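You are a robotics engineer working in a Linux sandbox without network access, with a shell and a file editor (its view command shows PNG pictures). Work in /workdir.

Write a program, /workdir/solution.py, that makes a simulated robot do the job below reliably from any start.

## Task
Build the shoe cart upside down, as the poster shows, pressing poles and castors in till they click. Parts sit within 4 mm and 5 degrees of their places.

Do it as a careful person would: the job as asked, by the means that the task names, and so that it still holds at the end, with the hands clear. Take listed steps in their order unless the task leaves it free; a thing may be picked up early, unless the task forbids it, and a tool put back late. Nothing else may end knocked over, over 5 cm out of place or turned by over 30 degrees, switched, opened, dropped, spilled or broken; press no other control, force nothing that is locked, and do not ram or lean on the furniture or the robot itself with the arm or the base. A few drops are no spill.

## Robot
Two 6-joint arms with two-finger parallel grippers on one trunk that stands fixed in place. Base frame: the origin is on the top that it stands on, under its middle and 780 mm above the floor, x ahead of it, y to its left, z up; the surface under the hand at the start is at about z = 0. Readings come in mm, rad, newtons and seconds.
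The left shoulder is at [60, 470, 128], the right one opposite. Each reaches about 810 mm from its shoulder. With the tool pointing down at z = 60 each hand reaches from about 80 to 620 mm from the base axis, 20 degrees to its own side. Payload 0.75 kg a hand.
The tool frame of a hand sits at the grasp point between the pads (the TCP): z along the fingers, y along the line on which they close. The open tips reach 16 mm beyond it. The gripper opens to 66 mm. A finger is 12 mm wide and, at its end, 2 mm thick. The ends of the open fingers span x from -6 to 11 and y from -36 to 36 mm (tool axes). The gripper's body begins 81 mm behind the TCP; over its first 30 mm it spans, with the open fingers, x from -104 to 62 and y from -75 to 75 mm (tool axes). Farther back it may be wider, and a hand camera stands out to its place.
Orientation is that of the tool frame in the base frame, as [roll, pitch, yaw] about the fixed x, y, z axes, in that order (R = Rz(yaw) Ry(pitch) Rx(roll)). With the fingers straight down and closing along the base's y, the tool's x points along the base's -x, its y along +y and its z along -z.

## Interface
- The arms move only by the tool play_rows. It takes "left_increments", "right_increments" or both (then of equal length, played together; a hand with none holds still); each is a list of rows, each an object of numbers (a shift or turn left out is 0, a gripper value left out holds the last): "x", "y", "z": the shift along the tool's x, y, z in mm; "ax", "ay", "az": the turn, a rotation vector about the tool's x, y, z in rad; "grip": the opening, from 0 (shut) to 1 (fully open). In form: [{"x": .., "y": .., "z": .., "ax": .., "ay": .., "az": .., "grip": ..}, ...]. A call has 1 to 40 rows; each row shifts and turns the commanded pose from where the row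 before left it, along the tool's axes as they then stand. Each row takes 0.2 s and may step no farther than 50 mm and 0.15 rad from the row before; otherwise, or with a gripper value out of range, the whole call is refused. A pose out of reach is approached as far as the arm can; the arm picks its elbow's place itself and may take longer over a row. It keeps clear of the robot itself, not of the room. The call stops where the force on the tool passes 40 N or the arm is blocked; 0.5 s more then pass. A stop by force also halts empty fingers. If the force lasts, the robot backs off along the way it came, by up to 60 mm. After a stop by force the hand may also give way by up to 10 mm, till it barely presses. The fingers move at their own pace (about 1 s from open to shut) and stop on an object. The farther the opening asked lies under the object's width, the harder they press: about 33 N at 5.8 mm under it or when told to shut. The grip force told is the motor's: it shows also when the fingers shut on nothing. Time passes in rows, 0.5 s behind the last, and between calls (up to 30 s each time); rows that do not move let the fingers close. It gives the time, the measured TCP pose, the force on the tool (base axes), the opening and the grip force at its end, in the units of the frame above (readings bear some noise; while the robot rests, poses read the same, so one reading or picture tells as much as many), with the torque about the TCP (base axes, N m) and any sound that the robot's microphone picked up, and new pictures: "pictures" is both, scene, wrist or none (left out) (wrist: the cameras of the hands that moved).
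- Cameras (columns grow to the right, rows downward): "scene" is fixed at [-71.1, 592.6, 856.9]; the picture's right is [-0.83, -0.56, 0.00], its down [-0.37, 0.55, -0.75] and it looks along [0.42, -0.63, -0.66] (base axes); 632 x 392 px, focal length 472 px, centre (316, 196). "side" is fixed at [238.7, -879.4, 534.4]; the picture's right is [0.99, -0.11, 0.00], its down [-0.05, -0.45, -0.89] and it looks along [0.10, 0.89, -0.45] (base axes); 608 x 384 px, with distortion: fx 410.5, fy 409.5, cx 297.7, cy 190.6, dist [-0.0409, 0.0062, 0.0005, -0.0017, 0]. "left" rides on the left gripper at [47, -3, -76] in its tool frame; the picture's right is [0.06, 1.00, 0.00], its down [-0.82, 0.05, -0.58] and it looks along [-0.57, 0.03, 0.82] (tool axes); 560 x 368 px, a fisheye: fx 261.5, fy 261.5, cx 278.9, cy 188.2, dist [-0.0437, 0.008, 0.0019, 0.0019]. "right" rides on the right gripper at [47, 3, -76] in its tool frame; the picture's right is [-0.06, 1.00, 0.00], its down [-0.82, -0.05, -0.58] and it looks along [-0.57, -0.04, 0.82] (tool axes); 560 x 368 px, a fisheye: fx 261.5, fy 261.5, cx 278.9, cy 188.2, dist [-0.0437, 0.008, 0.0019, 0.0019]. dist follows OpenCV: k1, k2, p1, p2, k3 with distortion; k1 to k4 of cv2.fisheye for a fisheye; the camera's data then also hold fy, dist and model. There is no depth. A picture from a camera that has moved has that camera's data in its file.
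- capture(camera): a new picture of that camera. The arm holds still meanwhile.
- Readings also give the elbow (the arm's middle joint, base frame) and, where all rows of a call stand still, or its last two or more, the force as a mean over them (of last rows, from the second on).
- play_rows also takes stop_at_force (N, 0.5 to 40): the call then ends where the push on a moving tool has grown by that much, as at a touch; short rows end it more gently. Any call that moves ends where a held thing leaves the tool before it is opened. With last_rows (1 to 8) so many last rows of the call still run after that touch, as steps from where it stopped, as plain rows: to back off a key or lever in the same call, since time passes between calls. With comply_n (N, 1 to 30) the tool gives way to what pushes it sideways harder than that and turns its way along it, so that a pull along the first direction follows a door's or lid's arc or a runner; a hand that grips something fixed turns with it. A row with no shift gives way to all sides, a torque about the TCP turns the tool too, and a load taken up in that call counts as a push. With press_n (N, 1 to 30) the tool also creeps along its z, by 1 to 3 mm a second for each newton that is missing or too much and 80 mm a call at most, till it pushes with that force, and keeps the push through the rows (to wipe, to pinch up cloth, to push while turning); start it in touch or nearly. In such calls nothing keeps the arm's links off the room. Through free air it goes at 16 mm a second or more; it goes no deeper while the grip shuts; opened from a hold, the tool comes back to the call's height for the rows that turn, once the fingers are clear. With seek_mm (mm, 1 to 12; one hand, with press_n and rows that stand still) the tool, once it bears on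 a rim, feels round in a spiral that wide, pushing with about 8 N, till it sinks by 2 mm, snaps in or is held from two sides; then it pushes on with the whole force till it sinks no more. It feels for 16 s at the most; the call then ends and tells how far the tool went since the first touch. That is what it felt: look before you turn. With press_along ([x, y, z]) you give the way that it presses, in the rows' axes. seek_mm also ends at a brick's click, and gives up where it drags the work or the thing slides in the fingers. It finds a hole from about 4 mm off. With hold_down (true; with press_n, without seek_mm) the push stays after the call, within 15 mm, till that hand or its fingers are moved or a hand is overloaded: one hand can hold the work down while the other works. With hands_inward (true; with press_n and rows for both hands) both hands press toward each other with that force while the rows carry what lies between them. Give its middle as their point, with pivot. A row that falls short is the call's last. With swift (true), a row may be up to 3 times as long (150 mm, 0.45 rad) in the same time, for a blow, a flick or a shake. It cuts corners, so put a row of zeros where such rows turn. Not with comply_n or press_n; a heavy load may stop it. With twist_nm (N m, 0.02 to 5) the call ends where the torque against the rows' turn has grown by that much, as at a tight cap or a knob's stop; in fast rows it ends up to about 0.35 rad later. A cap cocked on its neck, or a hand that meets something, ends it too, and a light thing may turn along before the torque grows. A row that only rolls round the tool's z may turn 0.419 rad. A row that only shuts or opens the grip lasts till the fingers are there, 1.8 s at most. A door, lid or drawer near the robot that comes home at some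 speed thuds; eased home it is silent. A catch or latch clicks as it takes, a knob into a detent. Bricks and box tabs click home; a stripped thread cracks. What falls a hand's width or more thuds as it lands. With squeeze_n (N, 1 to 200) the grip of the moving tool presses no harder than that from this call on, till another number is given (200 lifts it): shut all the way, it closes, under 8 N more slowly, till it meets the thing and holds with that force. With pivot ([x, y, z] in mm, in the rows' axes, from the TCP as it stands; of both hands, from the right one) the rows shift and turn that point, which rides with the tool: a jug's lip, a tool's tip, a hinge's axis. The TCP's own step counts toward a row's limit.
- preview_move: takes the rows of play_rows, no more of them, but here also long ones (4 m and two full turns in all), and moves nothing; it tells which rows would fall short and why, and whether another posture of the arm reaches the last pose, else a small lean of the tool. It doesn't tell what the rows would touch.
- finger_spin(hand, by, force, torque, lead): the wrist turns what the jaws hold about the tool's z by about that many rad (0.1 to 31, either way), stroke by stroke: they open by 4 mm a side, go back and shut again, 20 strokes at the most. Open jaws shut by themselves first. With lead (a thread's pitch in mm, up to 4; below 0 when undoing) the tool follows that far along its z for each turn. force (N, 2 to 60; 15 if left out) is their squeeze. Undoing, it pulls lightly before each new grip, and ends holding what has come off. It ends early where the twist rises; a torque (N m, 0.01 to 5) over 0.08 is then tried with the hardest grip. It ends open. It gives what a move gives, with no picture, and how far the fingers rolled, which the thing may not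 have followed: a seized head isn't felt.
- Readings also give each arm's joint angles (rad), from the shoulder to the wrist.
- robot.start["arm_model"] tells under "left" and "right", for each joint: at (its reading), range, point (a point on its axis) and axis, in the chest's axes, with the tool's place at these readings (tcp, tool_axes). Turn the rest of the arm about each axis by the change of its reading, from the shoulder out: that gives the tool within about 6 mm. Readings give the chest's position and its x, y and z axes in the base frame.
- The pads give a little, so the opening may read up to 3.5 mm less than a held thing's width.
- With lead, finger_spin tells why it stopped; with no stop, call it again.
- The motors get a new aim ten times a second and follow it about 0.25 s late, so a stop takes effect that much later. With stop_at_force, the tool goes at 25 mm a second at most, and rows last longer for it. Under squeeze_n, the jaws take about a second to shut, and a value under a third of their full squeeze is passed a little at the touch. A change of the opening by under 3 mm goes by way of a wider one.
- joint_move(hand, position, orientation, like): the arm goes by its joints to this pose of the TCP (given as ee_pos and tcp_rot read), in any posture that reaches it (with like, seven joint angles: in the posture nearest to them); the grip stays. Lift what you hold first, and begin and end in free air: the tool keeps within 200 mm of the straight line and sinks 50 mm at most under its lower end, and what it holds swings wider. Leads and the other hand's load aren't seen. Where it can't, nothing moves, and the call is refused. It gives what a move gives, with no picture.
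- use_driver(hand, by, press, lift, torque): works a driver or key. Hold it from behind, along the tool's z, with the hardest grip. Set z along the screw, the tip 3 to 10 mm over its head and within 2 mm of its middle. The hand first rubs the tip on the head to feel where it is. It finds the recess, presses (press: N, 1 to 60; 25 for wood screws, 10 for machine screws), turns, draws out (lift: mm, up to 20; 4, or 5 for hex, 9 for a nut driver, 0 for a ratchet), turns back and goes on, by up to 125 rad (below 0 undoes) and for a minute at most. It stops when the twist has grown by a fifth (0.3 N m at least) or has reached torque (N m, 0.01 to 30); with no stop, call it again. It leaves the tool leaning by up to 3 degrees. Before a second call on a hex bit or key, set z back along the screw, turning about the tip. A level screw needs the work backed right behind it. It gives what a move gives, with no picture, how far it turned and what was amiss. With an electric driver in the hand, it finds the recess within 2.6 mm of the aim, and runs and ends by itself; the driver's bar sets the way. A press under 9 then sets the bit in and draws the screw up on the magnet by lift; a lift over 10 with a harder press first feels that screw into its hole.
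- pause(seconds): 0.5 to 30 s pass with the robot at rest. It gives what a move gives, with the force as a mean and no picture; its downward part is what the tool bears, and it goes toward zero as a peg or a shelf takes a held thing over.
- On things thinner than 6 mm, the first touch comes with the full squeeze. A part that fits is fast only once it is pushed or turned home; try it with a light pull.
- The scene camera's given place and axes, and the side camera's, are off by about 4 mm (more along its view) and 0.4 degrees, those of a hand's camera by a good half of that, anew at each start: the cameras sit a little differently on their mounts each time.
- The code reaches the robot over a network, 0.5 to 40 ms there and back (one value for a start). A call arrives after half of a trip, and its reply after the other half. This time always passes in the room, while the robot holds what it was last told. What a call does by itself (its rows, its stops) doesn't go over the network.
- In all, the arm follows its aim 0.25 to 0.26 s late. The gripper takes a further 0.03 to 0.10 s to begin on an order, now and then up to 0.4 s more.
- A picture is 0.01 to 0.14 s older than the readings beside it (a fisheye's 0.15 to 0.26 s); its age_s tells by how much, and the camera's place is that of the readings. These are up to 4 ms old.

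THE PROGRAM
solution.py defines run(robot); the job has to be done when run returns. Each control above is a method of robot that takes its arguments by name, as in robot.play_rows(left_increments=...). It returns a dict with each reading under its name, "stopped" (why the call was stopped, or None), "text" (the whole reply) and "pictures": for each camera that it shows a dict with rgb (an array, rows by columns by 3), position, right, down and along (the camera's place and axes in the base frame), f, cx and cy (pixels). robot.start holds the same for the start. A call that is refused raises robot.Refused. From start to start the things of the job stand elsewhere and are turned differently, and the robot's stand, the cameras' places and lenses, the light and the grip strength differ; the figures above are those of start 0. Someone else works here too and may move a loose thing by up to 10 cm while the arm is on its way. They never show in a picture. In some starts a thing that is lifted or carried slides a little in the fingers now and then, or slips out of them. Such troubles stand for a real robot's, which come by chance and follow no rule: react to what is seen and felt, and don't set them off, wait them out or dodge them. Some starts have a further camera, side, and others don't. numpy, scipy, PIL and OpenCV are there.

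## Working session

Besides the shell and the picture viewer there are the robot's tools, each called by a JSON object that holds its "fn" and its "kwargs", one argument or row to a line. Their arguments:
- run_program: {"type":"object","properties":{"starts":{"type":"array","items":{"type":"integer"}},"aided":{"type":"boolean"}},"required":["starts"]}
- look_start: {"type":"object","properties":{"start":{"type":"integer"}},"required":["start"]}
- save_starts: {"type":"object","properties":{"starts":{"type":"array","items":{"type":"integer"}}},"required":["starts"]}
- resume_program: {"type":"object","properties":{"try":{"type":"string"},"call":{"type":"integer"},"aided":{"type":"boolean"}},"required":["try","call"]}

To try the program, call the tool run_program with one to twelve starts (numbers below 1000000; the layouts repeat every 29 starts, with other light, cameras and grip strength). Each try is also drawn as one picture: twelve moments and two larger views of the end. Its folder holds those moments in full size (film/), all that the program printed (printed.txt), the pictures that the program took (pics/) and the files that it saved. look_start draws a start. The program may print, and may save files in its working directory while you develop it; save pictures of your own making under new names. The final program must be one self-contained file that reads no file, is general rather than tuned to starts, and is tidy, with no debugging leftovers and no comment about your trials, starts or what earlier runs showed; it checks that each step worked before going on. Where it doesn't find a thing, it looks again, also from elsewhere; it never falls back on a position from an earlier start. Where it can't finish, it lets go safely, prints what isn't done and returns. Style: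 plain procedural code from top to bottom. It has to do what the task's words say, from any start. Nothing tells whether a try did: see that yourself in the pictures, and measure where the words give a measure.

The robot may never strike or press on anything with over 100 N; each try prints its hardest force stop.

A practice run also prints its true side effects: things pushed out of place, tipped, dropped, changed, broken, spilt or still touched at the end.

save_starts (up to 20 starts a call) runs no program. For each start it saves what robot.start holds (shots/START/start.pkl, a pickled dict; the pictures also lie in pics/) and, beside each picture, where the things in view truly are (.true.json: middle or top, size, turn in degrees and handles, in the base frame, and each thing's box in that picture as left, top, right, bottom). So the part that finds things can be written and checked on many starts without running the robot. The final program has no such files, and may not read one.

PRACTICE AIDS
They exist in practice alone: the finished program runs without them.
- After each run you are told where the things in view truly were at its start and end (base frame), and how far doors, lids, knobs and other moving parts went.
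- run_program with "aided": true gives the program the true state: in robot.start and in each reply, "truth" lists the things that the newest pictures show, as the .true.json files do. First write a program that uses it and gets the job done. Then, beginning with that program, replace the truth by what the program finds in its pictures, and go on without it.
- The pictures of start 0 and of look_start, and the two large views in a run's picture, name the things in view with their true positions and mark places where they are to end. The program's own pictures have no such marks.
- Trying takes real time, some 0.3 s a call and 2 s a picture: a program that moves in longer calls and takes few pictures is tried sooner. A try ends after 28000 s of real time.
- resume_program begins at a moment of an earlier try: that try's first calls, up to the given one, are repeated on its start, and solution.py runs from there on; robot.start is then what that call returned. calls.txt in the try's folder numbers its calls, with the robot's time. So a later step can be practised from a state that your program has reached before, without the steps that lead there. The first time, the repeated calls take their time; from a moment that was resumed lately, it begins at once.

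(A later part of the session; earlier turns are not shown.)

```bash
cd /workdir && cat src/80_*.py src/82_*.py
```

```text
# ---------------------------------------------------------------- ways to hold a part

def grips(kind, centres, angles, depth, width, cost=0, firm=True):
    """Tool poses in a part's frame. A centre's y is the line of closing, its z the way of approach.

    The centre lies depth beyond the TCP. Only a firm grip serves to fit the part.
    """
    poses = [C @ ry(angle * DEG) @ rz(flip) @ shift(x=-3, z=-depth)
             for C, angle, flip in product(np.reshape(centres, (-1, 4, 4)), angles, (0, np.pi))]
    return [Record(pose=T, width=width, cost=cost, firm=firm) for T in poses
            if clearance(balls_at(SHAPES[kind], inv(T)), PALM.blocks) > 10]


def across(heights):
    return shift(z=heights) @ ry(90 * DEG)


def round_wheels(angles):
    return AXLE @ rz((np.array(angles) - 90) * DEG)


GRIPS = {
    "pole": (grips("pole", across(140), (-40, -20, 0, 20, 40), 4, 16)
             + grips("pole", across([105, 175]), (-40, -20, 0, 20, 40), 4, 16, .6)
             + grips("pole", across(140), (-20, 0, 20), 11, 16, 1.2)),
    "sleeve": (grips("sleeve", across(17), (0, 20, 40, 60), 10, 22)
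               + grips("sleeve", across(26), (-30, -15, 0, 15, 25, 35, 45, 60), 9, 22, .2)
               + grips("sleeve", across(26), (75, 90), 6, 22, .2)
               + grips("sleeve", shift(z=17) @ rx(90 * DEG), (0,), 9, 34, 1, False)),
    "castor": (grips("castor", shift(3, 0, 46), steps(40, 200, 20), 3, 35)
               + grips("castor", shift(11.7, 0, 46), steps(-150, 30, 30), 1, 35, 2, False)
               + grips("castor", round_wheels([-45, -30, -15, 0]), steps(0, 340, 20), 6, 43, .3)
               + grips("castor", round_wheels([-75, -60, 15]), steps(0, 340, 20), 6, 43, 1.2, False)
               + grips("castor", rz(steps(0, 330, 30) * DEG) @ across(9), (0, -30, -60), 10, 8, 1.5, False))}
SPINS, END_OVER_END = rz(steps(0, 345, 15) * DEG), shift(z=34) @ rx(np.pi)
# The turns that leave a part as it was, and those that it may be fitted with.
ALIKE = {"pole": SPINS, "sleeve": np.vstack([SPINS, SPINS @ END_OVER_END]), "castor": SPINS[:1]}
FITTING = {**ALIKE, "castor": SPINS}
# How high in the cart each part's lower end sits, and how far it slides to get there.
SEAT = {"pole": 8, "blue shelf": 268, "sleeve": 302, "castor": 321}
ENTRY = {"pole": 26, "blue shelf": 48, "sleeve": 14, "castor": 15}
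HOPELESS = 40  # a cost above that of any way that is possible
SPARE = 16  # by how much the fingers open wider than the part


def column(records, name):
    return np.array([vars(record)[name] for record in records])


def present_grip(part):
    return Record(pose=inv(part.pose), width=part.grip.width, cost=0, firm=part.grip.firm)


def seat_of(kind, corner):
    return S.white.pose @ shift(*SOCKETS[corner], SEAT[kind])


def tightness(room):
    return np.where(room > -1.5, 2.5 * np.clip(1 - room / 8, 0, None) ** 2, np.inf)


def way_costs(hand, kind, some_grips, stations, blocks):
    """By grip and turn, the cost of passing through tool poses given by station, grip and turn."""
    q, possible = posture(hand, np.array(stations))
    possible = possible.all(0) & (sweep(q, q[0]).max(0) < 300)
    costs, widths = np.full(possible.shape, np.inf), column(some_grips, "width")
    holds = inv(column(some_grips, "pose"))
    for width in np.unique(widths[possible.any(1)]):
        i, j = np.nonzero(possible & (widths == width)[:, None])
        wide, narrow = (tightness(arm_clearance(hand, q[:, i, j], width + spare, blocks).min(0))
                        for spare in (SPARE, SPARE / 2))
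        own = tightness(forearm_clearance(hand, q[:, i, j], kind, holds[i]).min(0) - 10)
        costs[i, j] = strain(q[:, i, j]).max(0) + np.minimum(wide, narrow + 1) + own
    return costs + column(some_grips, "cost")[:, None]


def picking_costs(hand, part, more_blocks=()):
    T = part.pose @ ALIKE[part.kind] @ column(GRIPS[part.kind], "pose")[:, None]
    stations = [T, backed(T, 25), backed(T, 60), raised(T, 45)]
    costs = way_costs(hand, part.kind, GRIPS[part.kind], stations, [*obstacles(but=part), *more_blocks])
    return costs + .5 * (1 + T[..., 2, 2])


def fitting_costs(hand, kind, some_grips, corner):
    """Grips are the better the more plainly the hand's own camera sees the part meet its seat."""
    seat, holds = seat_of(kind, corner), column(some_grips, "pose")
    T = seat @ FITTING[kind] @ holds[:, None]
    costs = way_costs(hand, kind, some_grips, [T, backed(T, 45), raised(T, ENTRY[kind] + 30)], obstacles())
    cameras, widths = holds @ S.mount[hand], column(some_grips, "width")
    dip = np.arcsin(unit(cameras[:, :3, 3])[:, 2]) / DEG
    mouth, seen = apply(inv(cameras), grid((-6, 6), (-6, 6), (0, -10, -22))), 0 * dip
    for width in np.unique(widths):
        seen[widths == width] = share_in_view(hand, width, mouth[widths == width])
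    usable = column(some_grips, "firm") & (seen > .6)
    return costs + np.where(usable, 6 * (1 - seen) + ((dip - 38) / 40) ** 2, np.inf)[:, None]


def taking_costs(kind, held):
    """By grip and turn, how tightly the other hand's fingers pass those that hold the part."""
    T = inv(held.pose) @ ALIKE[kind] @ column(GRIPS[kind], "pose")[:, None]
    costs, widths = np.full(T.shape[:2], np.inf), column(GRIPS[kind], "width")
    for width in np.unique(widths):
        some = (T[..., 2, 2] < .05) & (widths == width)[:, None]
        if some.any():
            room = np.min([clearance(balls_at(finger_shape(width + mine), backed(T[some], back)),
                                     finger_shape(held.width + its).blocks, 14)
                           for mine, back, its in ((0, 0, 0), (0, 0, SPARE), (SPARE, 0, 0), (SPARE, 15, 0))], 0)
            costs[some] = np.where(room > 4.5, ((14 - room) / 6) ** 2 + 1.5 * (1 + T[some][:, 2, 2]) ** 2, np.inf)
    return costs + column(GRIPS[kind], "cost")[:, None] + 2.5


@lru_cache(None)
def taking_table(kind):
    return np.array([taking_costs(kind, held).min(1) for held in GRIPS[kind]])


def finishing_costs(kind, corner):
    """By hand and grip, the cost of getting a held part fitted, with up to three hand-overs."""
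    costs = {hand: fitting_costs(hand, kind, GRIPS[kind], corner).min(1) for hand in OTHER}
    for _ in range(3):
        costs = {hand: np.minimum(costs[hand], (taking_table(kind) + costs[OTHER[hand]]).min(1))
                 for hand in OTHER}
    return costs


def cheapest_pick(part, picking, onward):
    """The cost, hand, grip and turn of the best way to pick a part up and go on with it."""
    costs = np.array([picking[hand] + onward[hand][:, None] for hand in OTHER])
    side, i, j = np.unravel_index(costs.argmin(), costs.shape)
    return min(costs.min(), HOPELESS), list(OTHER)[side], GRIPS[part.kind][i], ALIKE[part.kind][j]


def best_pick(parts, onwards):
    """The part, hand and grip for the first corner that leave good parts for the other corners.
    For each corner, onwards gives the costs of going on with each grip."""
    table = []
    for part in parts:
        picking = {hand: picking_costs(hand, part) for hand in OTHER}
        for costs in picking.values():
            costs += part.misses * (1 + 2 * S.random.random(costs.shape))
        table.append([cheapest_pick(part, picking, onward) for onward in onwards])
    orders = [order for order in permutations(range(len(parts))) if order and table[order[0]][0][0] < HOPELESS]
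    if not orders:
        raise Trouble("no part is found that can be picked up")
    first = min(orders, key=lambda order: sum(table[k][n][0] for n, k in enumerate(order)))[0]
    _, hand, grip, turn_alike = table[first][0]
    parts[first].pose = parts[first].pose @ turn_alike
    return parts[first], hand, grip


# ---------------------------------------------------------------- picking up and handing over

def own_view(hand):
    """A new view whose camera counts as being just where its arm says."""
    return held_still(take(hand)[0])


def registered(view, item):
    """The view with its camera moved so that the thing, where it is known to be, suits the picture."""
    found = search([held_still(view)], item)
    return with_pose(view, item.pose @ inv(found.poses[0]) @ view.pose), found.scores[0]


def in_fingers(part, slack=1):
    """A held part, which may have slid or turned between the pads."""
    return thing([part], tool(part.on), slack * np.array([3, .7, 3, .015, .07, .015]))


def check_hold(hand):
    """Make sure that the hand still holds its part; else that is lost, somewhere below."""
    part = S.held[hand]
    if opening(hand) < part.grip.width - 6:
        lose(part)
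        raise Trouble(f"the {part.kind} slipped out of the {hand} hand")


def set_free(part, pose):
    """Note that the part is in no hand any more, and where it is now."""
    S.held = {hand: None if held is part else held for hand, held in S.held.items()}
    part.on, part.pose = "table", pose


def lose(part):
    """Note that the part has to be looked for, beginning where it last was."""
    S.last_seen[part.kind] = middle_of(part)
    set_free(part, place_of(part))
    if part is not S.blue:
        forget(part)


def look_in_hand(part):
    """See how the part sits between the fingers."""
    hand, view = part.on, own_view(part.on)
    check_hold(hand)
    found = search([view], in_fingers(part))
    if found.scores[0] < .5:
        found = max(found, search([view], in_fingers(part, 3), seeds=6), key=lambda f: f.scores[0])
    part.pose = inv(tool(hand)) @ found.places[0]


def grasp(hand, part, grip):
    """Shut the fingers and make sure that they hold the part as they should."""
    try:
        set_fingers(hand, 0)
    except Trouble:
        glide(hand, backed(tool(hand), 2), 7)
        set_fingers(hand, 0)
    if not -5 < opening(hand) - grip.width < 4:
        set_fingers(hand, grip.width + SPARE)
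        withdraw(hand)
        raise Trouble(f"the {hand} hand did not get hold of the {part.kind}")
    S.held[hand], part.on, part.pose, part.grip = part, hand, inv(grip.pose), grip


def withdraw(hand, length=45):
    glide(hand, backed(tool(hand), length), 12)


def open_for(hand, T, width, blocks):
    """Open the fingers for a part of that width, less wide where things stand close."""
    q = reach(hand, np.array([T, backed(T, 25)]))
    wide, narrow = (arm_clearance(hand, q, width + spare, blocks).min() for spare in (SPARE, SPARE / 2))
    set_fingers(hand, width + (SPARE if wide > min(narrow - 1, 3) else SPARE / 2))


def approach(hand, grip, locate):
    """Bring the open fingers round a part, led by looks that tell its pose as this arm sees it.
    Gives how far they have stayed short."""
    for back in (40, 32, 32):
        goal = locate() @ grip.pose
        off = norm(apply(inv(tool(hand)), [goal[:3, 3]])[0, :2])
        if back < 40 and off < 3.5:
            break
        settle(hand, backed(goal, back), goal[:3, 2], [(0, 0, 0)], 1.5)
    glide(hand, [goal, goal, goal], 7)
    return (inv(tool(hand)) @ goal)[2, 3]


def pick(part, hand, grip):
    def locate():
        found = search([own_view(hand)], loose(part, part.pose, 6, .06))
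        if found.scores[0] < .45:
            lose(part)
            raise Trouble(f"the {part.kind} is not where it was")
        part.pose = found.places[0]
        return part.pose

    part.misses += 1
    rest(OTHER[hand])
    open_for(hand, part.pose @ grip.pose, grip.width, obstacles(but=part))
    travel(hand, reach(hand, backed(part.pose @ grip.pose, 60)))
    if approach(hand, grip, locate) > 2:
        glide(hand, raised(tool(hand), 1), 7)  # the tips must not press on the table as they shut
    part.inspected = False
    grasp(hand, part, grip)
    glide(hand, raised(tool(hand), 45), 8)
    look_in_hand(part)


def meeting(part, grip):
    """Postures for the giver and, a little short of the part, the taker; or None."""
    giver, taker, n = part.on, OTHER[part.on], 8000
    T = frame(Rotation.random(n, S.random).as_matrix(), S.random.uniform((150, -220, 130), (480, 280, 520), (n, 3)))
    G = T @ part.pose @ grip.pose
    given, possible = posture(giver, np.array([T, backed(T, 45)]))
    taken, also = posture(taker, np.array([G, backed(G, 65)]))
    some = np.flatnonzero(possible.all(0) & also.all(0) & (sweep(*given) < 200) & (sweep(*taken) < 250))
    costs = 2 * (strain(given).max(0) + strain(taken).max(0)) + sweep(given[0], S.q[giver]) / 900 + T[:, 2, 3] / 250
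    blocks = obstacles(but=part)
    some = some[(arm_clearance(giver, given[:, some], opening(giver), blocks, part, True).min(0) > 25)
                & (arm_clearance(taker, taken[:, some], 66, blocks, None, True).min(0) > 25)]
    for k in some[costs[some].argsort()][:60]:
        bulk = blocks_of(arm_bodies(giver, given[0, k])[:2] + [(PALM, T[k])])
        if arm_clearance(taker, taken[:, k], grip.width + SPARE, bulk).min() > 10:
            return given[0, k], taken[1, k]
    return None


def hand_over(part, costs):
    """Pass the part to the other hand, by the cheapest grip for which the two can meet."""
    giver, taker, kind = part.on, OTHER[part.on], part.kind
    for i, j in np.c_[np.unravel_index(costs.argsort(None)[:12], costs.shape)]:
        grip = Record(**{**vars(GRIPS[kind][i]), "pose": ALIKE[kind][j] @ GRIPS[kind][i].pose})
        postures = costs[i, j] < np.inf and meeting(part, grip)
        if postures:
            break
    else:
        raise Trouble(f"no way to hand the {kind} over")

    def locate():
        view, item = take(taker)[0], loose(part, place_of(part), 7, .04)
        found = fit([registered(view, item)[0]], [loose(part, place_of(part), .2, .002)])
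        if found.scores[0] < .4:
            raise Trouble(f"the {taker} hand does not see the {kind}")
        return view.pose @ inv(found.cameras[0]) @ found.places[0]

    rest(taker)
    set_fingers(taker, grip.width + SPARE)
    travel(giver, postures[0])
    look_in_hand(part)
    travel(taker, postures[1])
    width = part.grip.width
    approach(taker, grip, locate)
    grasp(taker, part, grip)
    S.held[giver] = None
    relax(giver)
    set_fingers(giver, width + SPARE)
    withdraw(giver)
    look_in_hand(part)


def put_down(part):
    """Lay a held small part on a free place of the table, clear of the cart and the shelf's way."""
    hand, form, n = part.on, SHAPES[part.kind], 40000
    T = frame(Rotation.random(n, S.random).as_matrix(), S.random.uniform((110, -380, 0), (560, 400, 0), (n, 3)))
    T = T[T[:, 2, 2] < -.3]
    balls = balls_at(form, T @ part.pose)
    T = raised(T, 3 - (balls[..., 2] - balls[..., 3]).min(1))
    blocks = obstacles(hand) + (built_cart() if part.kind in DRUMS else [])
    needed = [moved(S.white.pose, block((-205, 205), (-140, 600 if S.blue.on == "table" else 140), (0, 99)))]
    T = T[clearance(balls_at(form, T @ part.pose), blocks[1:] + needed) > 20]
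    q, possible = posture(hand, np.array([T, raised(T, 70), backed(T, 45)]))
    heights = (T @ part.pose @ shift(z=MIDDLE[part.kind]))[:, 2, 3]
    for k in np.where(possible.all(0), heights + 5 * strain(q[0]), np.inf).argsort()[:300]:
        if possible[:, k].all() and arm_clearance(hand, q[:, k], opening(hand) + SPARE, blocks).min() > 3:
            travel(hand, q[1, k])
            glide(hand, T[k], 8)
            set_fingers(hand, part.grip.width + SPARE)
            lose(part)
            return withdraw(hand)
    raise Trouble(f"no place to lay the {part.kind} down")
```

```bash
cd /workdir && cat src/84_*.py src/95_*.py
```

```text
# ---------------------------------------------------------------- fitting a part to the cart

CLICKING = ("pole", "castor")
PUSH = {"pole": 26, "blue shelf": 8, "sleeve": 6, "castor": 30}  # N, the most that is used
HOVER = 8  # how far over the rim a part is lined up


def cart_about(pivot, slack, turn):
    return thing([S.white] + [p for p in S.parts if p.on == "cart"], pivot, np.repeat([slack, turn], 3))


def narrowed(view, point, radius):
    """The view with no more than what lies round the point."""
    local = apply(inv(view.pose), [point])[0]
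    rows, columns = np.indices(view.usable.shape)
    x, y = project(view.lens, local)
    near = np.hypot(columns - x, rows - y) < radius * view.lens["f"] / norm(local)
    return Record(**{**vars(view), "usable": view.usable * near, "spread": view.spread / 4})


def places_in(view, item, point, radius):
    """The likeliest shifts of a thing across a view, judged round its point, each with its merit."""
    axes = np.linalg.svd([point - view.pose[:3, 3]])[2][1:]
    shifts, result = grid(*[steps(-24, 24, 1.2)] * 2) @ axes, []
    doubts = (norm(shifts, axis=1) / 70) ** 2
    merits = agreement([narrowed(view, point, radius)], item, at(shifts), 1.2) - doubts
    for _ in range(4):
        k = merits.argmax()
        merits[norm(shifts - shifts[k], axis=1) < 4] = -np.inf
        found = judged([narrowed(view, point + shifts[k], radius)],
                       with_pose(item, at(shifts[k]) @ item.pose), (3, 2, 2))
        result.append((found.poses[0, :3, 3] - point, found.merit - doubts[k]))
    return result


def offset_between(views, ends, rims):
    """Where an end lies from a rim, given where each view shows them; and how far the views disagree."""
    rays = unit(ends - column(views, "pose")[:, :3, 3])
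    across = np.eye(3) - rays[:, None] * rays[..., None]
    seen = np.einsum("nij,nj->ni", across, ends - rims)
    offset = np.linalg.solve(across.sum(0) + 1e-6 * np.eye(3), seen.sum(0))
    return offset, norm(across @ offset - seen)


def sight(part, corner, own, side):
    """Measure a held part, and give its seat in the same arm's frame.

    Its own hand's view and one from the side each tell how the part's end and the seat's rim
    lie to each other across that view, which no error of the camera's place spoils.
    """
    hand, views = part.on, [held_still(own), held_still(side)]
    check_hold(hand)
    part.pose = inv(tool(hand)) @ search(views[:1], in_fingers(part)).places[0]
    seat = seat_of(part.kind, corner)
    end, rim = place_of(part)[:3, 3], (seat @ shift(z=ENTRY[part.kind]))[:3, 3]
    held, cart = thing([part], place_of(part), np.repeat([2, .01], 3)), cart_about(at(rim), 2, .005)
    choices = []
    for picks in product(places_in(views[1], held, end, 60), *[places_in(v, cart, rim, 32) for v in views]):
        shifts = np.array([np.zeros(3)] + [move for move, _ in picks]).reshape(2, 2, 3)
        offset, doubt = offset_between(views, end + shifts[0], rim + shifts[1])
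        choices.append((sum(merit for _, merit in picks) - (doubt / 8) ** 2, shifts[0, 1], offset))
    _, side_error, offset = max(choices, key=lambda choice: choice[0])
    side, cart = with_pose(side, at(-side_error) @ side.pose), with_pose(cart, at(end - offset))
    views[1] = held_still(side)
    fits = [fit([narrowed(view, end - offset / 2, 22 + norm(offset) / 2)], [held, cart], (3, 2, 2))
            for view in views]
    offset, doubt = offset_between(views, *column(fits, "poses")[..., :3, 3].transpose(1, 0, 2))
    if column(fits, "scores").mean(0).min() < .25 or doubt > 4:
        S.last_seen["white shelf"] = middle_of(S.white)
        raise Trouble(f"the {part.kind} or its seat is not seen")
    part.pose = inv(tool(hand)) @ fit([views[0], side], [in_fingers(part, .7)], (4, 3, 2, 2)).places[0]
    return at(place_of(part)[:3, 3] - offset - rim) @ seat


def home_for(part, seat):
    """The tool pose at which the held part would sit on the seat, turned as little as may be."""
    R = inv(seat) @ place_of(part)
    spin = np.arctan2(R[1, 0] - R[0, 1], R[0, 0] + R[1, 1])
    return seat @ rz(np.pi * round(spin / np.pi) if part is S.blue else spin) @ inv(part.pose)


def height_over(seat, part):
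    return (inv(seat) @ place_of(part))[2, 3]


def poise(part, seat):
    """Bring the part just over its seat's rim. Gives the ways in which the joints are to go on."""
    ends = np.c_[SOCKETS, np.zeros(4)] if part is S.blue else [(0, 0, 0)]
    hover = raised(home_for(part, seat), ENTRY[part.kind] + HOVER)
    return settle(part.on, hover, -seat[:3, 2], apply(part.pose, ends), *((1.5, 9) if part is S.blue else (.9,)))


def push_toward(hand, T, way, force):
    """Command the tool to T, and so far beyond that it pushes with the force if it is held there."""
    q = reach(hand, T)
    drive(hand, [q + lead(hand, q, way) + S.trim[hand] + bend_under(hand, q, force)] * 2, 4)


def press(part, seat, way):
    """Lead the part down onto its seat, pushing harder as it is held up, though only lightly
    while it is still on the rim. Gives how far it has stayed over the seat."""
    hand, entry, clicks, down = part.on, ENTRY[part.kind], S.clicks, -seat[:3, 2]
    give = down @ jacobian(hand, S.q[hand]).T @ bend_under(hand, S.q[hand], down)  # mm / N
    home, push, height = home_for(part, seat), 0, height_over(seat, part)
    for _ in range(30):
        inside = height < entry - 4
        step = np.clip(5 * give, 2.5, 9 if inside and height > 7 else 4)
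        push_toward(hand, at(-down * (min(height, entry + 1) - step)) @ home, way, push * down)
        last, height = height, height_over(seat, part)
        push += 4 * (last - height < 1)
        limit = PUSH[part.kind] if inside else min(PUSH[part.kind], 8)
        if S.clicks > clicks or push > limit or height < (-6 if part.kind in CLICKING else 1):
            break
    relax(hand)
    return height


def bring_home(part, measure, is_home):
    """Line the part up by measures of its seat and press it home, as often as it takes. Gives the seat."""
    hand, entry, clicks = part.on, ENTRY[part.kind], S.clicks
    for aside in ((0, 0), (0, 0), (1.2, 0), (-.8, 1), (-.8, -1), (0, 0)):
        for k in range(4):
            seat = measure()
            off = norm((inv(seat) @ place_of(part))[:2, 3])
            way = poise(part, seat @ shift(*aside))
            if k and off < 4.5:
                break
        try:
            height = press(part, seat @ shift(*aside), way)
        except Trouble as trouble:
            print(trouble)
            height = height_over(seat, part)
        if S.clicks > clicks if part.kind in CLICKING else is_home(height):
            return seat
        check_hold(hand)
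        glide(hand, raised(tool(hand), entry + HOVER + 2 - height), 6)
    raise Trouble(f"the {part.kind} does not go home")


def let_go(part, pose):
    """Release a part that now has that pose in the cart."""
    hand = part.on
    set_fingers(hand, part.grip.width + SPARE)
    part.on, part.pose, S.held[hand] = "cart", pose, None
    withdraw(hand)


def swept(part, home):
    """The bodies that an arm and its part will pass through on the way home and back."""
    postures = reach(part.on, np.array([home, backed(home, 45), raised(home, ENTRY[part.kind])]))
    return [b for q in postures for b in arm_bodies(part.on, q)] + [(SHAPES[part.kind], home @ part.pose)]


def follow_cart(corner, seat):
    """Move the cart's model part of the way to where that corner has been found."""
    arm, error = np.r_[SOCKETS[corner], 0], (inv(S.white.pose) @ seat)[:2, 3] - SOCKETS[corner]
    turned = np.cross(arm, np.r_[error, 0])[2] / (arm @ arm)
    S.white.pose = S.white.pose @ shift(*.3 * error) @ rz(.25 * turned)


def is_seen(part, view):
    """Whether the view shows the part where it is taken to be."""
    view = registered(view, cart_about(at(middle_of(part)), 7, .01))[0]
    return judged([held_still(view)], loose(part, place_of(part), 1.5, .02), (3, 2, 2)).merit > .4


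def insert(part, corner):
    """Fit the held part at its corner while the other hand watches, and let go of it."""
    hand, kind, watcher = part.on, part.kind, OTHER[part.on]
    turned = FITTING[kind][fitting_costs(hand, kind, [present_grip(part)], corner).argmin()]
    home = seat_of(kind, corner) @ turned @ inv(part.pose)
    if turned[2, 2] < 0:
        part.pose = part.pose @ END_OVER_END
    rest(watcher)
    travel(hand, reach(hand, raised(home, ENTRY[kind] + 28)))
    point, eye = (seat_of(kind, corner) @ shift(z=ENTRY[kind] + 8))[:3, 3], (tool(hand) @ S.mount[hand])[:3, 3]
    views = (look_at(watcher, point, distance, (8, 55), [eye], avoid=swept(part, home)) for distance in (130, 200, 300))
    fresh = [next((view for view in views if view), None)]
    if not fresh[0]:
        raise Trouble(f"the {kind}'s seat cannot be watched")

    def measure():
        return sight(part, corner, *(take(hand) + [fresh.pop()] if fresh else take(hand, watcher)))

    seat = bring_home(part, measure, lambda height: height < 7)
    let_go(part, shift(*SOCKETS[corner], SEAT[kind]) @ inv(seat) @ home_for(part, seat) @ part.pose)
    follow_cart(corner, seat)
    if kind not in CLICKING and not is_seen(part, take(watcher)[0]):
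        lose(part)
        raise Trouble(f"the {kind} has not stayed on its pole")


def deliver(part, corner, onward):
    """Hand the part over till a hand holds it so that it can fit it, then fit it."""
    for _ in range(5):
        held = present_grip(part)
        passing = taking_costs(part.kind, held) + onward[OTHER[part.on]][:, None]
        if fitting_costs(part.on, part.kind, [held], corner).min() < passing.min():
            return insert(part, corner)
        hand_over(part, passing)
    raise Trouble(f"found no grip to fit the {part.kind} with")


# ---------------------------------------------------------------- the job

def begin(robot):
    S.robot, S.reply, S.cameras = robot, robot.start, list(robot.start["pictures"])
    S.random, S.clicks, S.margin = np.random.default_rng(0), 0, 30
    S.clutter_height = 85  # till the parts are found, they may stand anywhere
    S.parts, S.white_tint, S.command, S.trim, S.mount = [], {}, {}, {}, {}
    S.lenses, S.last_seen = robot.start["pictures"], {}
    S.q = {hand: read_joints(hand) for hand in OTHER}
    S.errors = {hand: 0 * ERROR_SPREAD for hand in OTHER}
    S.held = {hand: None for hand in OTHER}
    for hand in OTHER:
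        read = frame(Rotation.from_euler("xyz", S.reply[hand + "_tcp_rot"]).as_matrix(),
                     S.reply[hand + "_ee_pos"])
        S.mount[hand] = inv(read) @ camera_pose(S.reply["pictures"][hand])
        measure_mount(hand)
    for hand in OTHER:
        take_up(hand)
    S.white, S.blue = (new_part(kind, shift(z=-500)) for kind in ("white shelf", "blue shelf"))
    view = make_view("scene", robot.start["pictures"]["scene"])
    guess_white(view)
    note_room([view], 0, 20)


def recover():
    """After a trouble, note what has slipped out of the hands, and lift them clear."""
    call("pause", seconds=1)
    for hand in OTHER:
        try:
            if S.held[hand]:
                check_hold(hand)
        except Trouble as trouble:
            print(trouble)


def persist(attempts, step, *arguments):
    """Try a step till it works."""
    for _ in range(attempts):
        try:
            return step(*arguments)
        except Trouble as trouble:
            print("trying again:", trouble)
            recover()
    raise Trouble(f"{step.__name__} did not work in {attempts} attempts")


def find_parts(kind):
    """Make sure that the parts of a kind that are still to be fitted are known well enough to pick."""
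    for _ in range(3):
        if len(of_kind(kind)) < 4:
            survey([kind], S.last_seen.pop(kind, None))
        for part in [p for p in of_kind(kind, "table") if kind == "castor" and not p.inspected]:
            found = inspect(part)
            if found:
                part.pose, part.inspected = found.places[0], True
            else:
                lose(part)
        if kind not in S.last_seen:
            break


def make_room(kind):
    """Lay parts elsewhere that the cart would put out of reach."""
    def ease(part, more_blocks=()):
        return min(picking_costs(hand, part, more_blocks).min() for hand in OTHER)

    for _ in range(4):
        for part in filter(None, S.held.values()):
            put_down(part)
        find_parts(kind)
        awkward = [p for p in of_kind(kind) if ease(p, built_cart()) > max(6.5, ease(p) + 2.5)]
        if not awkward:
            return
        pick(*best_pick(awkward, [{hand: np.zeros(len(GRIPS[kind])) for hand in OTHER}] * len(awkward)))


def fit_next(kind, corners):
    """Fit a part of that kind at the first of the corners that are still open."""
    if S.last_seen.pop("white shelf", None) is not None:
        find_again(S.white)
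    part = S.held["left"] or S.held["right"]
    if part:
        part.misses += 1
        if part.misses % 3 == 0:
            put_down(part)
            part = None
    if not part:
        find_parts(kind)
    onwards = [finishing_costs(kind, corner) for corner in corners]
    if not part:
        part, hand, grip = best_pick(of_kind(kind, "table"), onwards)
        pick(part, hand, grip)
    deliver(part, corners[0], onwards[0])


def fit_four(kind):
    """The far corners come first, as parts at the near ones would be in the way."""
    corners = [0, 1, 2, 3]
    for k in range(4):
        persist(8, fit_next, kind, corners[k:])


def prepare():
    find_shelves()
    calibrate()
    survey(("pole", "castor", "sleeve"))
    S.clutter_height = 45


def finish():
    """Lay down what is still held, and take the hands away."""
    for hand in OTHER:
        try:
            if S.held[hand]:
                put_down(S.held[hand])
            rest(hand)
        except Trouble as trouble:
            print(trouble)


def run(robot):
    begin(robot)
    stages = [("finding the parts", prepare), ("clearing the white shelf", lambda: persist(3, uncover_white)),
              ("making room", lambda: [persist(4, make_room, kind) for kind in DRUMS]),
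              ("the poles", lambda: fit_four("pole")), ("the blue shelf", lambda: persist(6, fit_blue_shelf)),
              ("the sleeves", lambda: fit_four("sleeve")), ("the castors", lambda: fit_four("castor"))]
    try:
        while stages:
            stages[0][1]()
            stages.pop(0)
        print("the cart is built")
    except Trouble as trouble:
        print(f"giving up ({trouble}); not done:", ", ".join(name for name, _ in stages))
    finish()
```

```bash
cd /workdir && cat src/86_*.py; cat sim.py dry.py dryall.sh
```

```text
# ---------------------------------------------------------------- the blue shelf

# Lying flat, the shelf offers only its low rim, and that grip cannot bear it level. So the left hand
# tips it up by the rim, leans it on the left poles, and then takes it across its thickness.
PINCH = Record(pose=shift(0, -106.5, 16.5) @ rx(12 * DEG) @ ry(np.pi) @ shift(-3.4, 0, -17), width=18, firm=False)
# An edge grip aims at the shelf's middle from a slant, and the hand leans from that aim.
EDGE_GRIPS = [Record(pose=shift(z=12) @ rz(-slant) @ shift(y=-101) @ rx(-90 * DEG) @ ry(lean) @ shift(-3),
                     lean=lean, width=24, firm=True)
              for slant, lean in np.array([(0, 0), (2.5, 0), (5, 0), (5, 5), (5, 10), (5, 15)]) * DEG]
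STEEP, LEANING = 78 * DEG, 75.5 * DEG
LIFT = shift(0, 30, 40)  # takes the leaning shelf off the table and the poles


def tipped(flat, angle):
    """A shelf's pose once it is tipped up about its left lower edge."""
    return flat @ shift(y=115) @ rx(-angle) @ shift(y=-115)


def laid_flat(pose):
    """The level pose from which a shelf is tipped to about that pose."""
    return at((pose @ shift(y=115))[:3, 3] * [1, 1, 0]) @ rz(heading(pose)) @ shift(y=-115)


def tilt_of(pose):
    return np.arccos(min(pose[2, 2], 1))


def find_again(shelf):
    """Look for the blue shelf on the table, or for the cart, from one place after another."""
    top = S.blue if S.blue.on == "cart" else shelf
    for hand, aside in product(OTHER, (0, -80, 80)):
        point = middle_of(top) + [0, aside, 0]
        show = point + grid((-200, 200), (-130, 130), [0])
        view = None if S.held[hand] else look_at(hand, point, 330, (15 if point[2] > 200 else 40, 85), show=show)
        if view and (find_cart if shelf is S.white else find_shelf)(shelf, [held_still(view)]):
            return
    raise Trouble(f"the {shelf.kind} is not found")


def take_shelf(grip, gap):
    """Take the blue shelf with the left hand."""
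    pivot = S.blue.pose @ at(grip.pose[:3, 3])
    shelf = thing([S.blue], pivot, (6, 6, 5, .02, .01, .015) if grip.firm else (5, 6, 3, .012, .008, .015))
    if not grip.firm:
        shelf.bodies = [(GROOVED, shelf.bodies[0][1])]

    def locate():
        view = own_view("left")
        found = search([view], shelf)
        if found.scores[0] < .35:
            lose(S.blue)
            raise Trouble("the blue shelf is not where it was")
        S.blue.pose = found.places[0]
        return S.blue.pose @ shift(z=2 if grip.firm else -2)

    rest("right")
    set_fingers("left", gap)
    travel("left", reach("left", backed(S.blue.pose @ grip.pose, 44 if grip.firm else 60)))
    approach("left", grip, locate)
    grasp("left", S.blue, grip)


def move_by_rim(target, angle):
    """Tip the blue shelf up by its rim to that angle, and take it to the level pose that target() gives."""
    take_shelf(PINCH, 29)
    origin, start, flat = laid_flat(place_of(S.blue)), tilt_of(place_of(S.blue)), target()
    glide("left", tipped(origin, np.linspace(start + 6 * DEG, angle, 12)) @ PINCH.pose, 9)
    check_hold("left")
    lift = 12 if angle == STEEP else 0
    way = [raised(tipped(T, angle), lift) for T in (origin, shift(y=lift) @ flat)] + [raised(tipped(flat, angle), -3)]
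    glide("left", way @ PINCH.pose, 8)
    check_hold("left")


def release_rim(angle):
    """Let the shelf that is held by its rim come to rest at that angle."""
    flat, tilt = laid_flat(place_of(S.blue)), tilt_of(place_of(S.blue))
    if angle == 0:
        glide("left", raised(tipped(flat, np.linspace(tilt, 0, 12)), -2) @ PINCH.pose, 7)
    set_fingers("left", 32)
    set_free(S.blue, tipped(flat, angle))
    withdraw("left", 60)


def uncover_white():
    """Where the blue shelf lies on the white one, lay it beside that."""
    over_white = moved(S.white.pose, block((-178, 178), (-113, 113), (0, 90), 13))
    if S.blue.on == "left":
        release_rim(0)
    if S.last_seen.pop("blue shelf", None) is not None:
        find_again(S.blue)
    if clearance(balls_at(SHAPES["blue shelf"], S.blue.pose), [over_white]) < 0:
        move_by_rim(lambda: laid_flat(S.white.pose) @ shift(-15, 252), 18 * DEG)
        release_rim(0)


def leaning_place():
    """The level pose from which the blue shelf, tipped up, leans on the left poles."""
    touch = (S.white.pose @ shift(0, SOCKETS[0, 1] + 8, 230 * np.sin(LEANING)))[:3, 3]
    return at(touch * [1, 1, 0]) @ rz(heading(S.white.pose)) @ shift(y=230 * np.cos(LEANING) - 115)


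def shelf_seat():
    return S.white.pose @ shift(z=SEAT["blue shelf"])


def turning_way(grip, stops):
    """Tool poses for rows of x, y, z, heading and swing, at none of which the shelf's weight
    turns it between the pads."""
    return at(stops[:, :3]) @ rz(stops[:, 3] * DEG) @ rx((stops[:, 4] + 180) * DEG) @ ry(grip.lean)


def plan_turning():
    """A grip on the leaning shelf's upper edge, and a way to turn it round as it hangs and to
    swing it level over the poles. A first guess is improved by small random changes."""
    blocks = obstacles("left", S.blue)

    def cost(grip, stops):
        start, home = S.blue.pose @ grip.pose, shelf_seat() @ rz(np.pi) @ grip.pose
        way = straight_way(LIFT @ start, [*turning_way(grip, stops), raised(home, ENTRY["blue shelf"] + 44)], 30)
        q = posture("left", np.array([backed(start, 44), start, *way, home, backed(home, 40)]))[0]
        room = min(arm_clearance("left", q, 46, blocks).min() + 20,
                   clearance(balls_at(SHAPES["blue shelf"], way @ inv(grip.pose)), blocks).min())
        beyond = np.maximum(LOW - q, q - HIGH).clip(0).max(1)
        jerk = np.abs(np.diff(q, axis=0)).max() > 1
        return (2 * strain(q).mean() + 100 * (beyond ** 2).sum() + (max(40 - room, 0) / 15) ** 2
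                + HOPELESS * jerk + 3 * grip.lean + (norm(stops - guess) / 250) ** 2)

    stops = guess = np.array([(335, 290, 335, 15, 0), (335, 360, 335, 100, 0), (335, 360, 335, 180, 0),
                              (335, 360, 355, 180, 45), (335, 360, 375, 180, 90)]) + [0, S.white.pose[1, 3], 0, 0, 0]
    grip = min(EDGE_GRIPS, key=lambda grip: cost(grip, stops))
    least = cost(grip, stops)
    for _ in range(400):
        changed = stops + S.random.normal(size=stops.shape) * [12, 12, 8, 6, 0] * (S.random.random((5, 1)) < .4)
        changed[-1, 2] = max(changed[-1, 2], 372)
        least, stops = min((least, stops), (cost(grip, changed), changed), key=lambda pair: pair[0])
    if least > 6:
        raise Trouble("no way to turn the blue shelf")
    return grip, [*turning_way(grip, stops), raised(shelf_seat(), ENTRY["blue shelf"] + 44) @ rz(np.pi) @ grip.pose]


def shelf_in_cart(views):
    """The blue shelf's pose in the cart, as views of both show it."""
    cart = cart_about(shelf_seat(), 8, .02)
    views = [Record(**{**vars(registered(view, cart)[0]), "spread": view.spread}) for view in views]
    shelf = thing([S.blue], place_of(S.blue) @ at(S.blue.grip.pose[:3, 3]), (6, 6, 6, .04, .015, .03))
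    found = search(views, shelf, [cart_about(shelf_seat(), 1e-3, 1e-6)], seeds=5)
    if found.scores.min() < .3:
        raise Trouble("the blue shelf or the poles are not seen")
    return inv(found.places[1]) @ found.places[0]


def highest_corner(pose):
    return apply(pose, np.c_[SOCKETS, np.zeros(4)])[:, 2].max() - SEAT["blue shelf"]


def lower_shelf():
    """Lower the level shelf onto the poles' tips while the right hand watches, and let go."""
    point = (shelf_seat() @ shift(0, -70, 55))[:3, 3]
    show = apply(shelf_seat(), grid((-175, 175), (-105, 105), (20, 80)))
    avoid, eyes = swept(S.blue, home_for(S.blue, shelf_seat())), []

    def measure():
        views = take("right") if eyes else []
        for _ in range(4):
            if len(views) < 2:
                view = look_at("right", point, 240, (-15, 35), [v.pose[:3, 3] for v in views], show, avoid=avoid)
                views += [view] if view else []
        check_hold("left")
        if len(views) < 2:
            raise Trouble("the blue shelf cannot be watched")
        eyes.append(views[-1].pose)
        seen = S.white.pose @ shelf_in_cart(views)
        error = at((tool("left") - seen @ S.blue.grip.pose)[:3, 3])
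        S.blue.pose = inv(tool("left")) @ error @ seen
        return error @ shelf_seat()

    bring_home(S.blue, measure, lambda height: height < 20 and highest_corner(shelf_in_cart(take("right"))) < 25)
    let_go(S.blue, shift(z=SEAT["blue shelf"]) @ rz(np.pi))
    if highest_corner(shelf_in_cart(take("right"))) > 4:
        print("the blue shelf is not quite down")


def fit_blue_shelf():
    """Get the blue shelf onto the poles, from wherever it is."""
    if S.blue.on == "left" and not S.blue.grip.firm:
        release_rim(0)
    if S.last_seen.pop("blue shelf", None) is not None:
        find_again(S.blue)
    if S.blue.on == "table":
        if tilt_of(S.blue.pose) < 45 * DEG:
            move_by_rim(leaning_place, STEEP)
            release_rim(LEANING)
        grip, way = plan_turning()
        take_shelf(grip, 46)
        glide("left", [LIFT @ tool("left"), *way], 12)
        check_hold("left")
    if S.blue.on == "left":
        lower_shelf()


"""dev: a crude stand-in for the robot, with a renderer, to shake out the logic offline"""
import os;os.environ['OMP_NUM_THREADS']='1'
import sys,pickle,time,copy,tab,build,job
from job import *
cv2.setNumThreads(1)
def rgb_of(t): return 190*np.exp(np.linalg.solve(np.array([[1/3,1,-.5],[1/3,0,1],[1/3,-1,-.5]]).T,np.array(t,float)))-8
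def world(s,rng):
    P=[];CS=pickle.load(open('/workdir/castors.pkl','rb'));cs=[p for r,ns,p in CS]
    T=tab.things(s)
    for t in T:
        c=np.array(t['centre'],float);n=t['name'];Y=rz(t.get('yaw',0)*DEG)
        if n=='castor sleeve': k,p='sleeve',at(c)@(np.eye(4) if t['tilt']<20 or t['tilt']>160 else Y@rx(90*DEG))@shift(z=-17)
        elif n=='cart pole': k,p='pole',at(c)@Y@rx(-90*DEG)@shift(z=-154)
        elif n=='castor':
            k='castor';real=[p for r,ns,p in CS if r=='022_start%d'%s and norm(p[:2,3]-c[:2])<40]
            if real: p=real[0]
            else: p=rz(rng.uniform(0,6.28))@cs[rng.integers(len(cs))];p=at(c-(p@shift(z=30))[:3,3])@p
        elif n.endswith('cart shelf'): k,p=n.replace('cart ',''),at(c)@Y@rx(-t['tilt']*DEG*(1 if 'blue' in n else 1))@shift(z=-17)
        else: continue
        if not any(q.kind==k and norm(q.pose[:3,3]-p[:3,3])<6 for q in P): P.append(Record(kind=k,pose=p,hand=None))
    poles=np.array([p.pose@shift(z=154) for p in P if p.kind=='pole']);x,y,_=poles[:,:3,2].mean(0)
    P.append(Record(kind='rack',pose=at(np.r_[poles[:,:2,3].mean(0),28])@rz(np.arctan2(y,x)),hand=None))
    for p in P:
        if p.kind=='castor' and not any(p.pose is q for q in cs):
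            bl=blocks_of([(SHAPES[q.kind],q.pose) for q in P if q.kind in('rack','white shelf')])+[TABLE]
            p.pose=raised(p.pose,-30)
            for _ in range(90):
                if clearance(balls_at(SHAPES['castor'],p.pose),bl)>-1 and p.pose[2,3]>0: break
                p.pose=raised(p.pose,1)
    return P
class Robot:
    class Refused(Exception): pass
    def __init__(r,s,render=True,errors=1):
        r.rng=np.random.default_rng(s);st=pickle.load(open(f'/workdir/shots/{s}/start.pkl','rb'));r.st=st;r.P=world(s,r.rng);r.do_render=render
        r.q={h:np.delete(np.array(st[h+'_joint angles'],float),2) for h in OTHER};r.cmd={h:read_pose(h,r.q[h]) for h in OTHER};r.gap={h:66. for h in OTHER}
        r.err={h:errors*.7*ERROR_SPREAD*r.rng.normal(size=18) for h in OTHER};r.back={h:r.q[h].copy() for h in OTHER}
        r.mount={h:inv(frame(Rotation.from_euler('xyz',st[h+'_tcp_rot']).as_matrix(),st[h+'_ee_pos']))@camera_pose(st['pictures'][h]) for h in OTHER}
        r.rays={};r.t=0;r.calls=0;r.pics=0;r.text='';r.want=16;r.white=[p for p in r.P if p.kind=='white shelf'][0];r.worst=99
        r.start={**st,**r.reply(),'pictures':{c:r.picture(c) for c in st['pictures']}}
    def tool(r,h): return true_pose(h,r.back[h],r.err[h])
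    def place(r,p): return r.tool(p.hand)@p.pose if p.hand else p.pose
    def reply(r):
        r.calls+=1;d={'stopped':None,'text':r.text,'pictures':{},'time_s':r.t};r.text=''
        for h in OTHER: d.update({h+'_joint angles':np.insert(r.q[h],2,0).round(3).tolist(),h+'_finger_gap':r.gap[h],h+'_wrist_force':[0,0,0]})
        return d
    def ik(r,h,T):
        keep=S.errors;S.errors={h:np.zeros(18)};q=posture(h,T)[0];S.errors=keep;return q+joint_errors(q,np.zeros(18))
    def move(r,h,T):
        r.cmd[h]=T;c=r.ik(h,T);r.q[h]=np.clip(r.q[h],c-lead(h,r.q[h],1)+BACKLASH*.5,c-lead(h,r.q[h],-1)-BACKLASH*.5);r.back[h]=np.clip(r.back[h],r.q[h]-BACKLASH,r.q[h]+BACKLASH)
        for p in r.P:
            if p.hand==h and p.kind in SEAT:
                ends=np.c_[SOCKETS,np.zeros(4)] if p.kind=='blue shelf' else np.zeros((1,3))
                e=apply(inv(r.white.pose)@r.place(p),ends if p.kind!='sleeve' else [(0,0,0),(0,0,34)]);e=e if p.kind!='sleeve' else e[e[:,2].argmin()][None]
                off=e[:,None,:2]-SOCKETS;d=norm(off,axis=2).min(1);z=e[:,2].min()-SEAT[p.kind]
                if d.max()<15 and z<ENTRY[p.kind]<=getattr(p,'z',99): print('   ENTER',p.kind,'miss',d.round(1),'z',(e[:,2]-SEAT[p.kind]).round(1))
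                p.z=z
                if p.kind in CLICKING and d.max()<4 and z<1 and not getattr(p,'fast',0): p.fast=1;r.text='heard: snap'
    def check(r,h):
        loads=[p for p in r.P if p.hand==h];u,f,_=links(h,r.back[h]);T=r.tool(h)
        balls=np.vstack([balls_at(FOREARM,f),balls_at(PALM,T)]);bl=blocks_of([(SHAPES[p.kind],r.place(p)) for p in r.P if p.hand!=h])+[TABLE]+getattr(S,"furniture",[])
        c=float(clearance(balls,bl))
        if c<2 and c<r.worst: print('   CLOSE arm',h,round(c,1))
        r.worst=c
    def play_rows(r,left_increments=None,right_increments=None,**k):
        h,rows=('left',left_increments) if left_increments else ('right',right_increments);r.t+=.5
        assert 0<len(rows)<=40
        for row in rows:
            x=np.array([row.get(a,0) for a in('x','y','z','ax','ay','az')]);r.t+=.2
            if norm(x[:3])>50 or norm(x[3:])>.15: raise r.Refused('row too long %s'%x)
            if 'grip' in row: r.grip(h,row['grip']*66);r.t+=.6
            else: r.move(h,r.cmd[h]@twist(x));r.check(h)
        return r.reply()
    def grip(r,h,gap):
        T=r.tool(h);r.gap[h]=gap
        for p in r.P:
            if p.hand==h and gap>0:
                p.pose,p.hand=r.place(p),None
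                if p.kind in SEAT:
                    L=inv(r.white.pose)@p.pose
                    if p.kind=='sleeve' and L[2,2]<0: L=L@END_OVER_END
                    xy=np.zeros(2) if p.kind=='blue shelf' else SOCKETS[norm(SOCKETS-L[:2,3],axis=1).argmin()]
                    if norm(L[:2,3]-xy)<8 and abs(L[2,3]-SEAT[p.kind])<20: p.pose=r.white.pose@shift(*xy,SEAT[p.kind])@rz(np.pi if p.kind=='blue shelf' else heading(L));print('   SEATED',p.kind)
                    elif p.kind=='blue shelf': print('   shelf let go',p.pose[:3,3].round(),round(tilt_of(p.pose)/DEG));p.pose=tipped(laid_flat(p.pose),LEANING if tilt_of(p.pose)>.8 else 0)
                    else: print('   LET GO',p.kind,p.pose[:3,3].round())
        if gap==0:
            d=[float(clearance(np.r_[apply(T,[(3,0,8)])[0],0][None],blocks_of([(SHAPES[p.kind],r.place(p))]))) if p.kind==r.want[0] else 99 for p in r.P]
            p=r.P[int(np.argmin(d))]
            if min(d)<14:
                rel=inv(T)@r.place(p);e=untwist(r.want[2].pose@rel) if 0 else (rel@shift(z=MIDDLE[p.kind]))[:3,3]-(inv(r.want[2].pose)@shift(z=MIDDLE[p.kind]))[:3,3];print('   GRASP',p.kind,'off',e.round(1))
                p.pose,p.hand=shift(y=-e[1]*(p.kind!='blue shelf'))@rel,h;r.gap[h]=r.want[1]-1
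    def joint_move(r,hand,position,orientation,like): r.t+=1;r.move(hand,frame(Rotation.from_euler('xyz',orientation).as_matrix(),position));return r.reply()
    def pause(r,seconds): r.t+=seconds;return r.reply()
    def capture(r,camera): r.pics+=1;return {'stopped':None,'text':'','pictures':{camera:r.picture(camera)}}
    def picture(r,c):
        lens=dict(r.st['pictures'][c]);C=r.tool(c)@r.mount[c] if c in OTHER else camera_pose(lens)
        if not r.do_render: return lens
        H,W=lens['rgb'].shape[:2]
        if c not in r.rays:
            px=np.stack(np.meshgrid(np.arange(W),np.arange(H)),-1).reshape(-1,2).astype(float);f=np.array([lens['f'],lens.get('fy',lens['f'])]);u=(px-[lens['cx'],lens['cy']])/f
            def ray(u):
                if lens.get('model')!='fisheye': return np.c_[u,np.ones(len(u))]
                a=norm(u,axis=1)+1e-9;return np.c_[u*(np.sin(a)/a)[:,None],np.cos(a)]
            for _ in range(6): u+=(px-project(lens,100*ray(u)))/f
            r.rays[c]=np.float32(unit(ray(u)))
        eye=C[:3,3];rays=r.rays[c]@np.float32(C[:3,:3].T);depth=np.where(rays[:,2]<-.02,-eye[2]/np.minimum(rays[:,2],-.02),1e4);col=np.where((depth<1500)[:,None],rgb_of(WOOD[0]),[140,135,125]).astype(np.float32)
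        bodies=[(p.kind,SHAPES[p.kind],r.place(p)) for p in r.P]
        for h in OTHER:
            u,f,_=links(h,r.back[h]);bodies+=[('arm',finger_shape(round(r.gap[h])),r.tool(h))]+([('arm',PALM,r.tool(h)),('arm',FOREARM,f),('arm',UPPER_ARM,u)] if h!=c else [])
        light=unit(np.array([.3,.2,1.]))
        for kind,form,T in bodies:
            o=(eye-T[:3,3])@T[:3,:3]
            for n,s in enumerate(form.solids):
                m=T[:3,:3]@(s.middle-o);b=rays@np.float32(m);near=np.flatnonzero((m@m-b*b<s.radius**2)&(b>-s.radius))
                if not len(near): continue
                pl=s.planes.copy()
                if 'shelf' in kind and n: pl[pl[:,2]>.9,3]-=1.5
                loc=rays[near]@np.float32(T[:3,:3]);sl=loc@np.float32(pl[:,:3].T)+1e-9;d=np.float32(-(pl[:,:3]@o+pl[:,3]))/sl
                en=np.where(sl<0,d,-1e9);k=en.argmax(1);en=en[np.arange(len(k)),k];hit=(en>0)&(en<np.where(sl>0,d,1e9).min(1))&(en<depth[near])
                i=near[hit];depth[i]=en[hit];N=pl[k[hit],:3];X=o+loc[hit]*en[hit,None]
                base=rgb_of(BLACK[0]) if kind=='arm' or (kind=='pole' and n==1) else rgb_of(form.colour[0])*(.8 if kind=='rack' else 1.12)
                sh=.78+.22*(N@T[:3,:3].T@light)
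                if 'shelf' in kind and n: sh=np.where((N[:,2]>.9)&(norm(X[:,:2]-SOCKETS[n-1],axis=1)<(8.3 if 'white' in kind else 6.4)),.55,sh*.95)
                if kind=='sleeve': sh=np.where((abs(N[:,2])>.9)&(norm(X[:,:2],axis=1)<6),.4,sh)
                col[i]=base*sh[:,None]
        im=blur(col.reshape(H,W,3),.6)+r.rng.normal(size=(H,W,1)).astype(np.float32)*1.5
        lens['rgb']=im.clip(0,255).astype(np.uint8)
        if c in OTHER:
            R=read_pose(c,r.q[c])@r.mount[c];lens.update(position=R[:3,3],right=R[:3,0],down=R[:3,1],along=R[:3,2])
        return lens
def attach(robot):
    g=job.grasp
    def grasp(hand,part,grip): robot.want=(part.kind,grip.width,grip);return g(hand,part,grip)
    job.grasp=grasp
def known(robot):
    """skip the finding: the program is told the truth"""
    def prepare():
        S.errors=dict(robot.err);S.mount=dict(robot.mount);S.parts=[];S.white_tint={h:np.array([np.log(190),0,0]) for h in list(OTHER)+['scene','side']};S.margin=18;S.clutter_height=45
        for p in robot.P:
            n=new_part(p.kind,p.pose.copy());n.inspected=True
            if p.kind=='white shelf': S.white=n
            if p.kind=='blue shelf': S.blue=n
        for h in OTHER: rest(h)
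    job.prepare=prepare
def blind(robot):
    """no pictures at all: every fit finds what is expected"""
    def same(views,things,*a,**k):
        things=things if isinstance(things,list) else [things]+list(a[0] if a else [])
        return Record(cameras=np.array([v.pose for v in views]),poses=np.array([t.pose for t in things]),places=[t.pose@t.bodies[0][1] for t in things],scores=np.ones(len(things)),tally=np.full((len(views),len(things),2),99.),covariance=np.eye(60))
    job.search=job.fit=same;job.measure_mount=lambda h:None;job.is_seen=lambda *a:True
    job.make_view=lambda c,p,**k:Record(camera=c,pose=tool(c)@S.mount[c],spread=np.ones(6),lens=None)
    job.sight=lambda part,corner,*v:seat_of(part.kind,corner);job.inspect=lambda p:Record(places=[p.pose],merit=1,lead=1)
    def survey(kinds,near=None):
        for p in robot.P:
            if p.kind in kinds and not p.hand and p.pose[2,3]<200 and not getattr(p,'fast',0) and not any(q.kind==p.kind and norm(middle_of(q)-(p.pose@shift(z=MIDDLE[p.kind]))[:3,3])<12 for q in S.parts): new_part(p.kind,p.pose.copy())
    job.survey=survey
"""dry.py mode starts...: mode blind | known | full"""
import sys,sim
from hooks import *
import hooks
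mode=sys.argv[1];s=int(sys.argv[2])
robot=sim.Robot(s,render=mode!='blind');sim.attach(robot)
faulthandler.dump_traceback_later(1500,exit=True)
os.makedirs('dry/%s%d'%(mode,s),exist_ok=True);os.chdir('dry/%s%d'%(mode,s));sys.stdout=open('out.txt','w',buffering=1)
if mode!='full': sim.known(robot)
if mode=='blind': sim.blind(robot)
else: wrap('make_view',on_view)
wrap('call',on_call);traces(mode!='blind')
if len(sys.argv)>3: job.fit_blue_shelf=lambda:1/0
guarded(lambda:job.run(robot))
print('TOTAL sim %d s, %d calls, %d pictures, cpu %d'%(robot.t,robot.calls,robot.pics,time.process_time()))
import resource;print('RSS',resource.getrusage(0).ru_maxrss//1000)
mode=$1; shift
printf '%s\n' "$@" | xargs -P2 -I{} timeout 560 python dry.py $mode {}
for s in "$@"; do echo "== $s: $(grep -c hand_over dry/$mode$s/out.txt) hand-overs; $(tail -1 dry/$mode$s/out.txt); miss $(grep ENTER dry/$mode$s/out.txt | sed 's/.*miss \[\([0-9. ]*\)\].*/\1/' | tr '\n' ' ')"; grep -E 'trying|giving|CLOSE|Error|elsewhere|LET GO' dry/$mode$s/out.txt | cut -c1-150| sed 's/CLOSE arm \([a-z]*\).*/CLOSE \1/' | uniq -c; done
```

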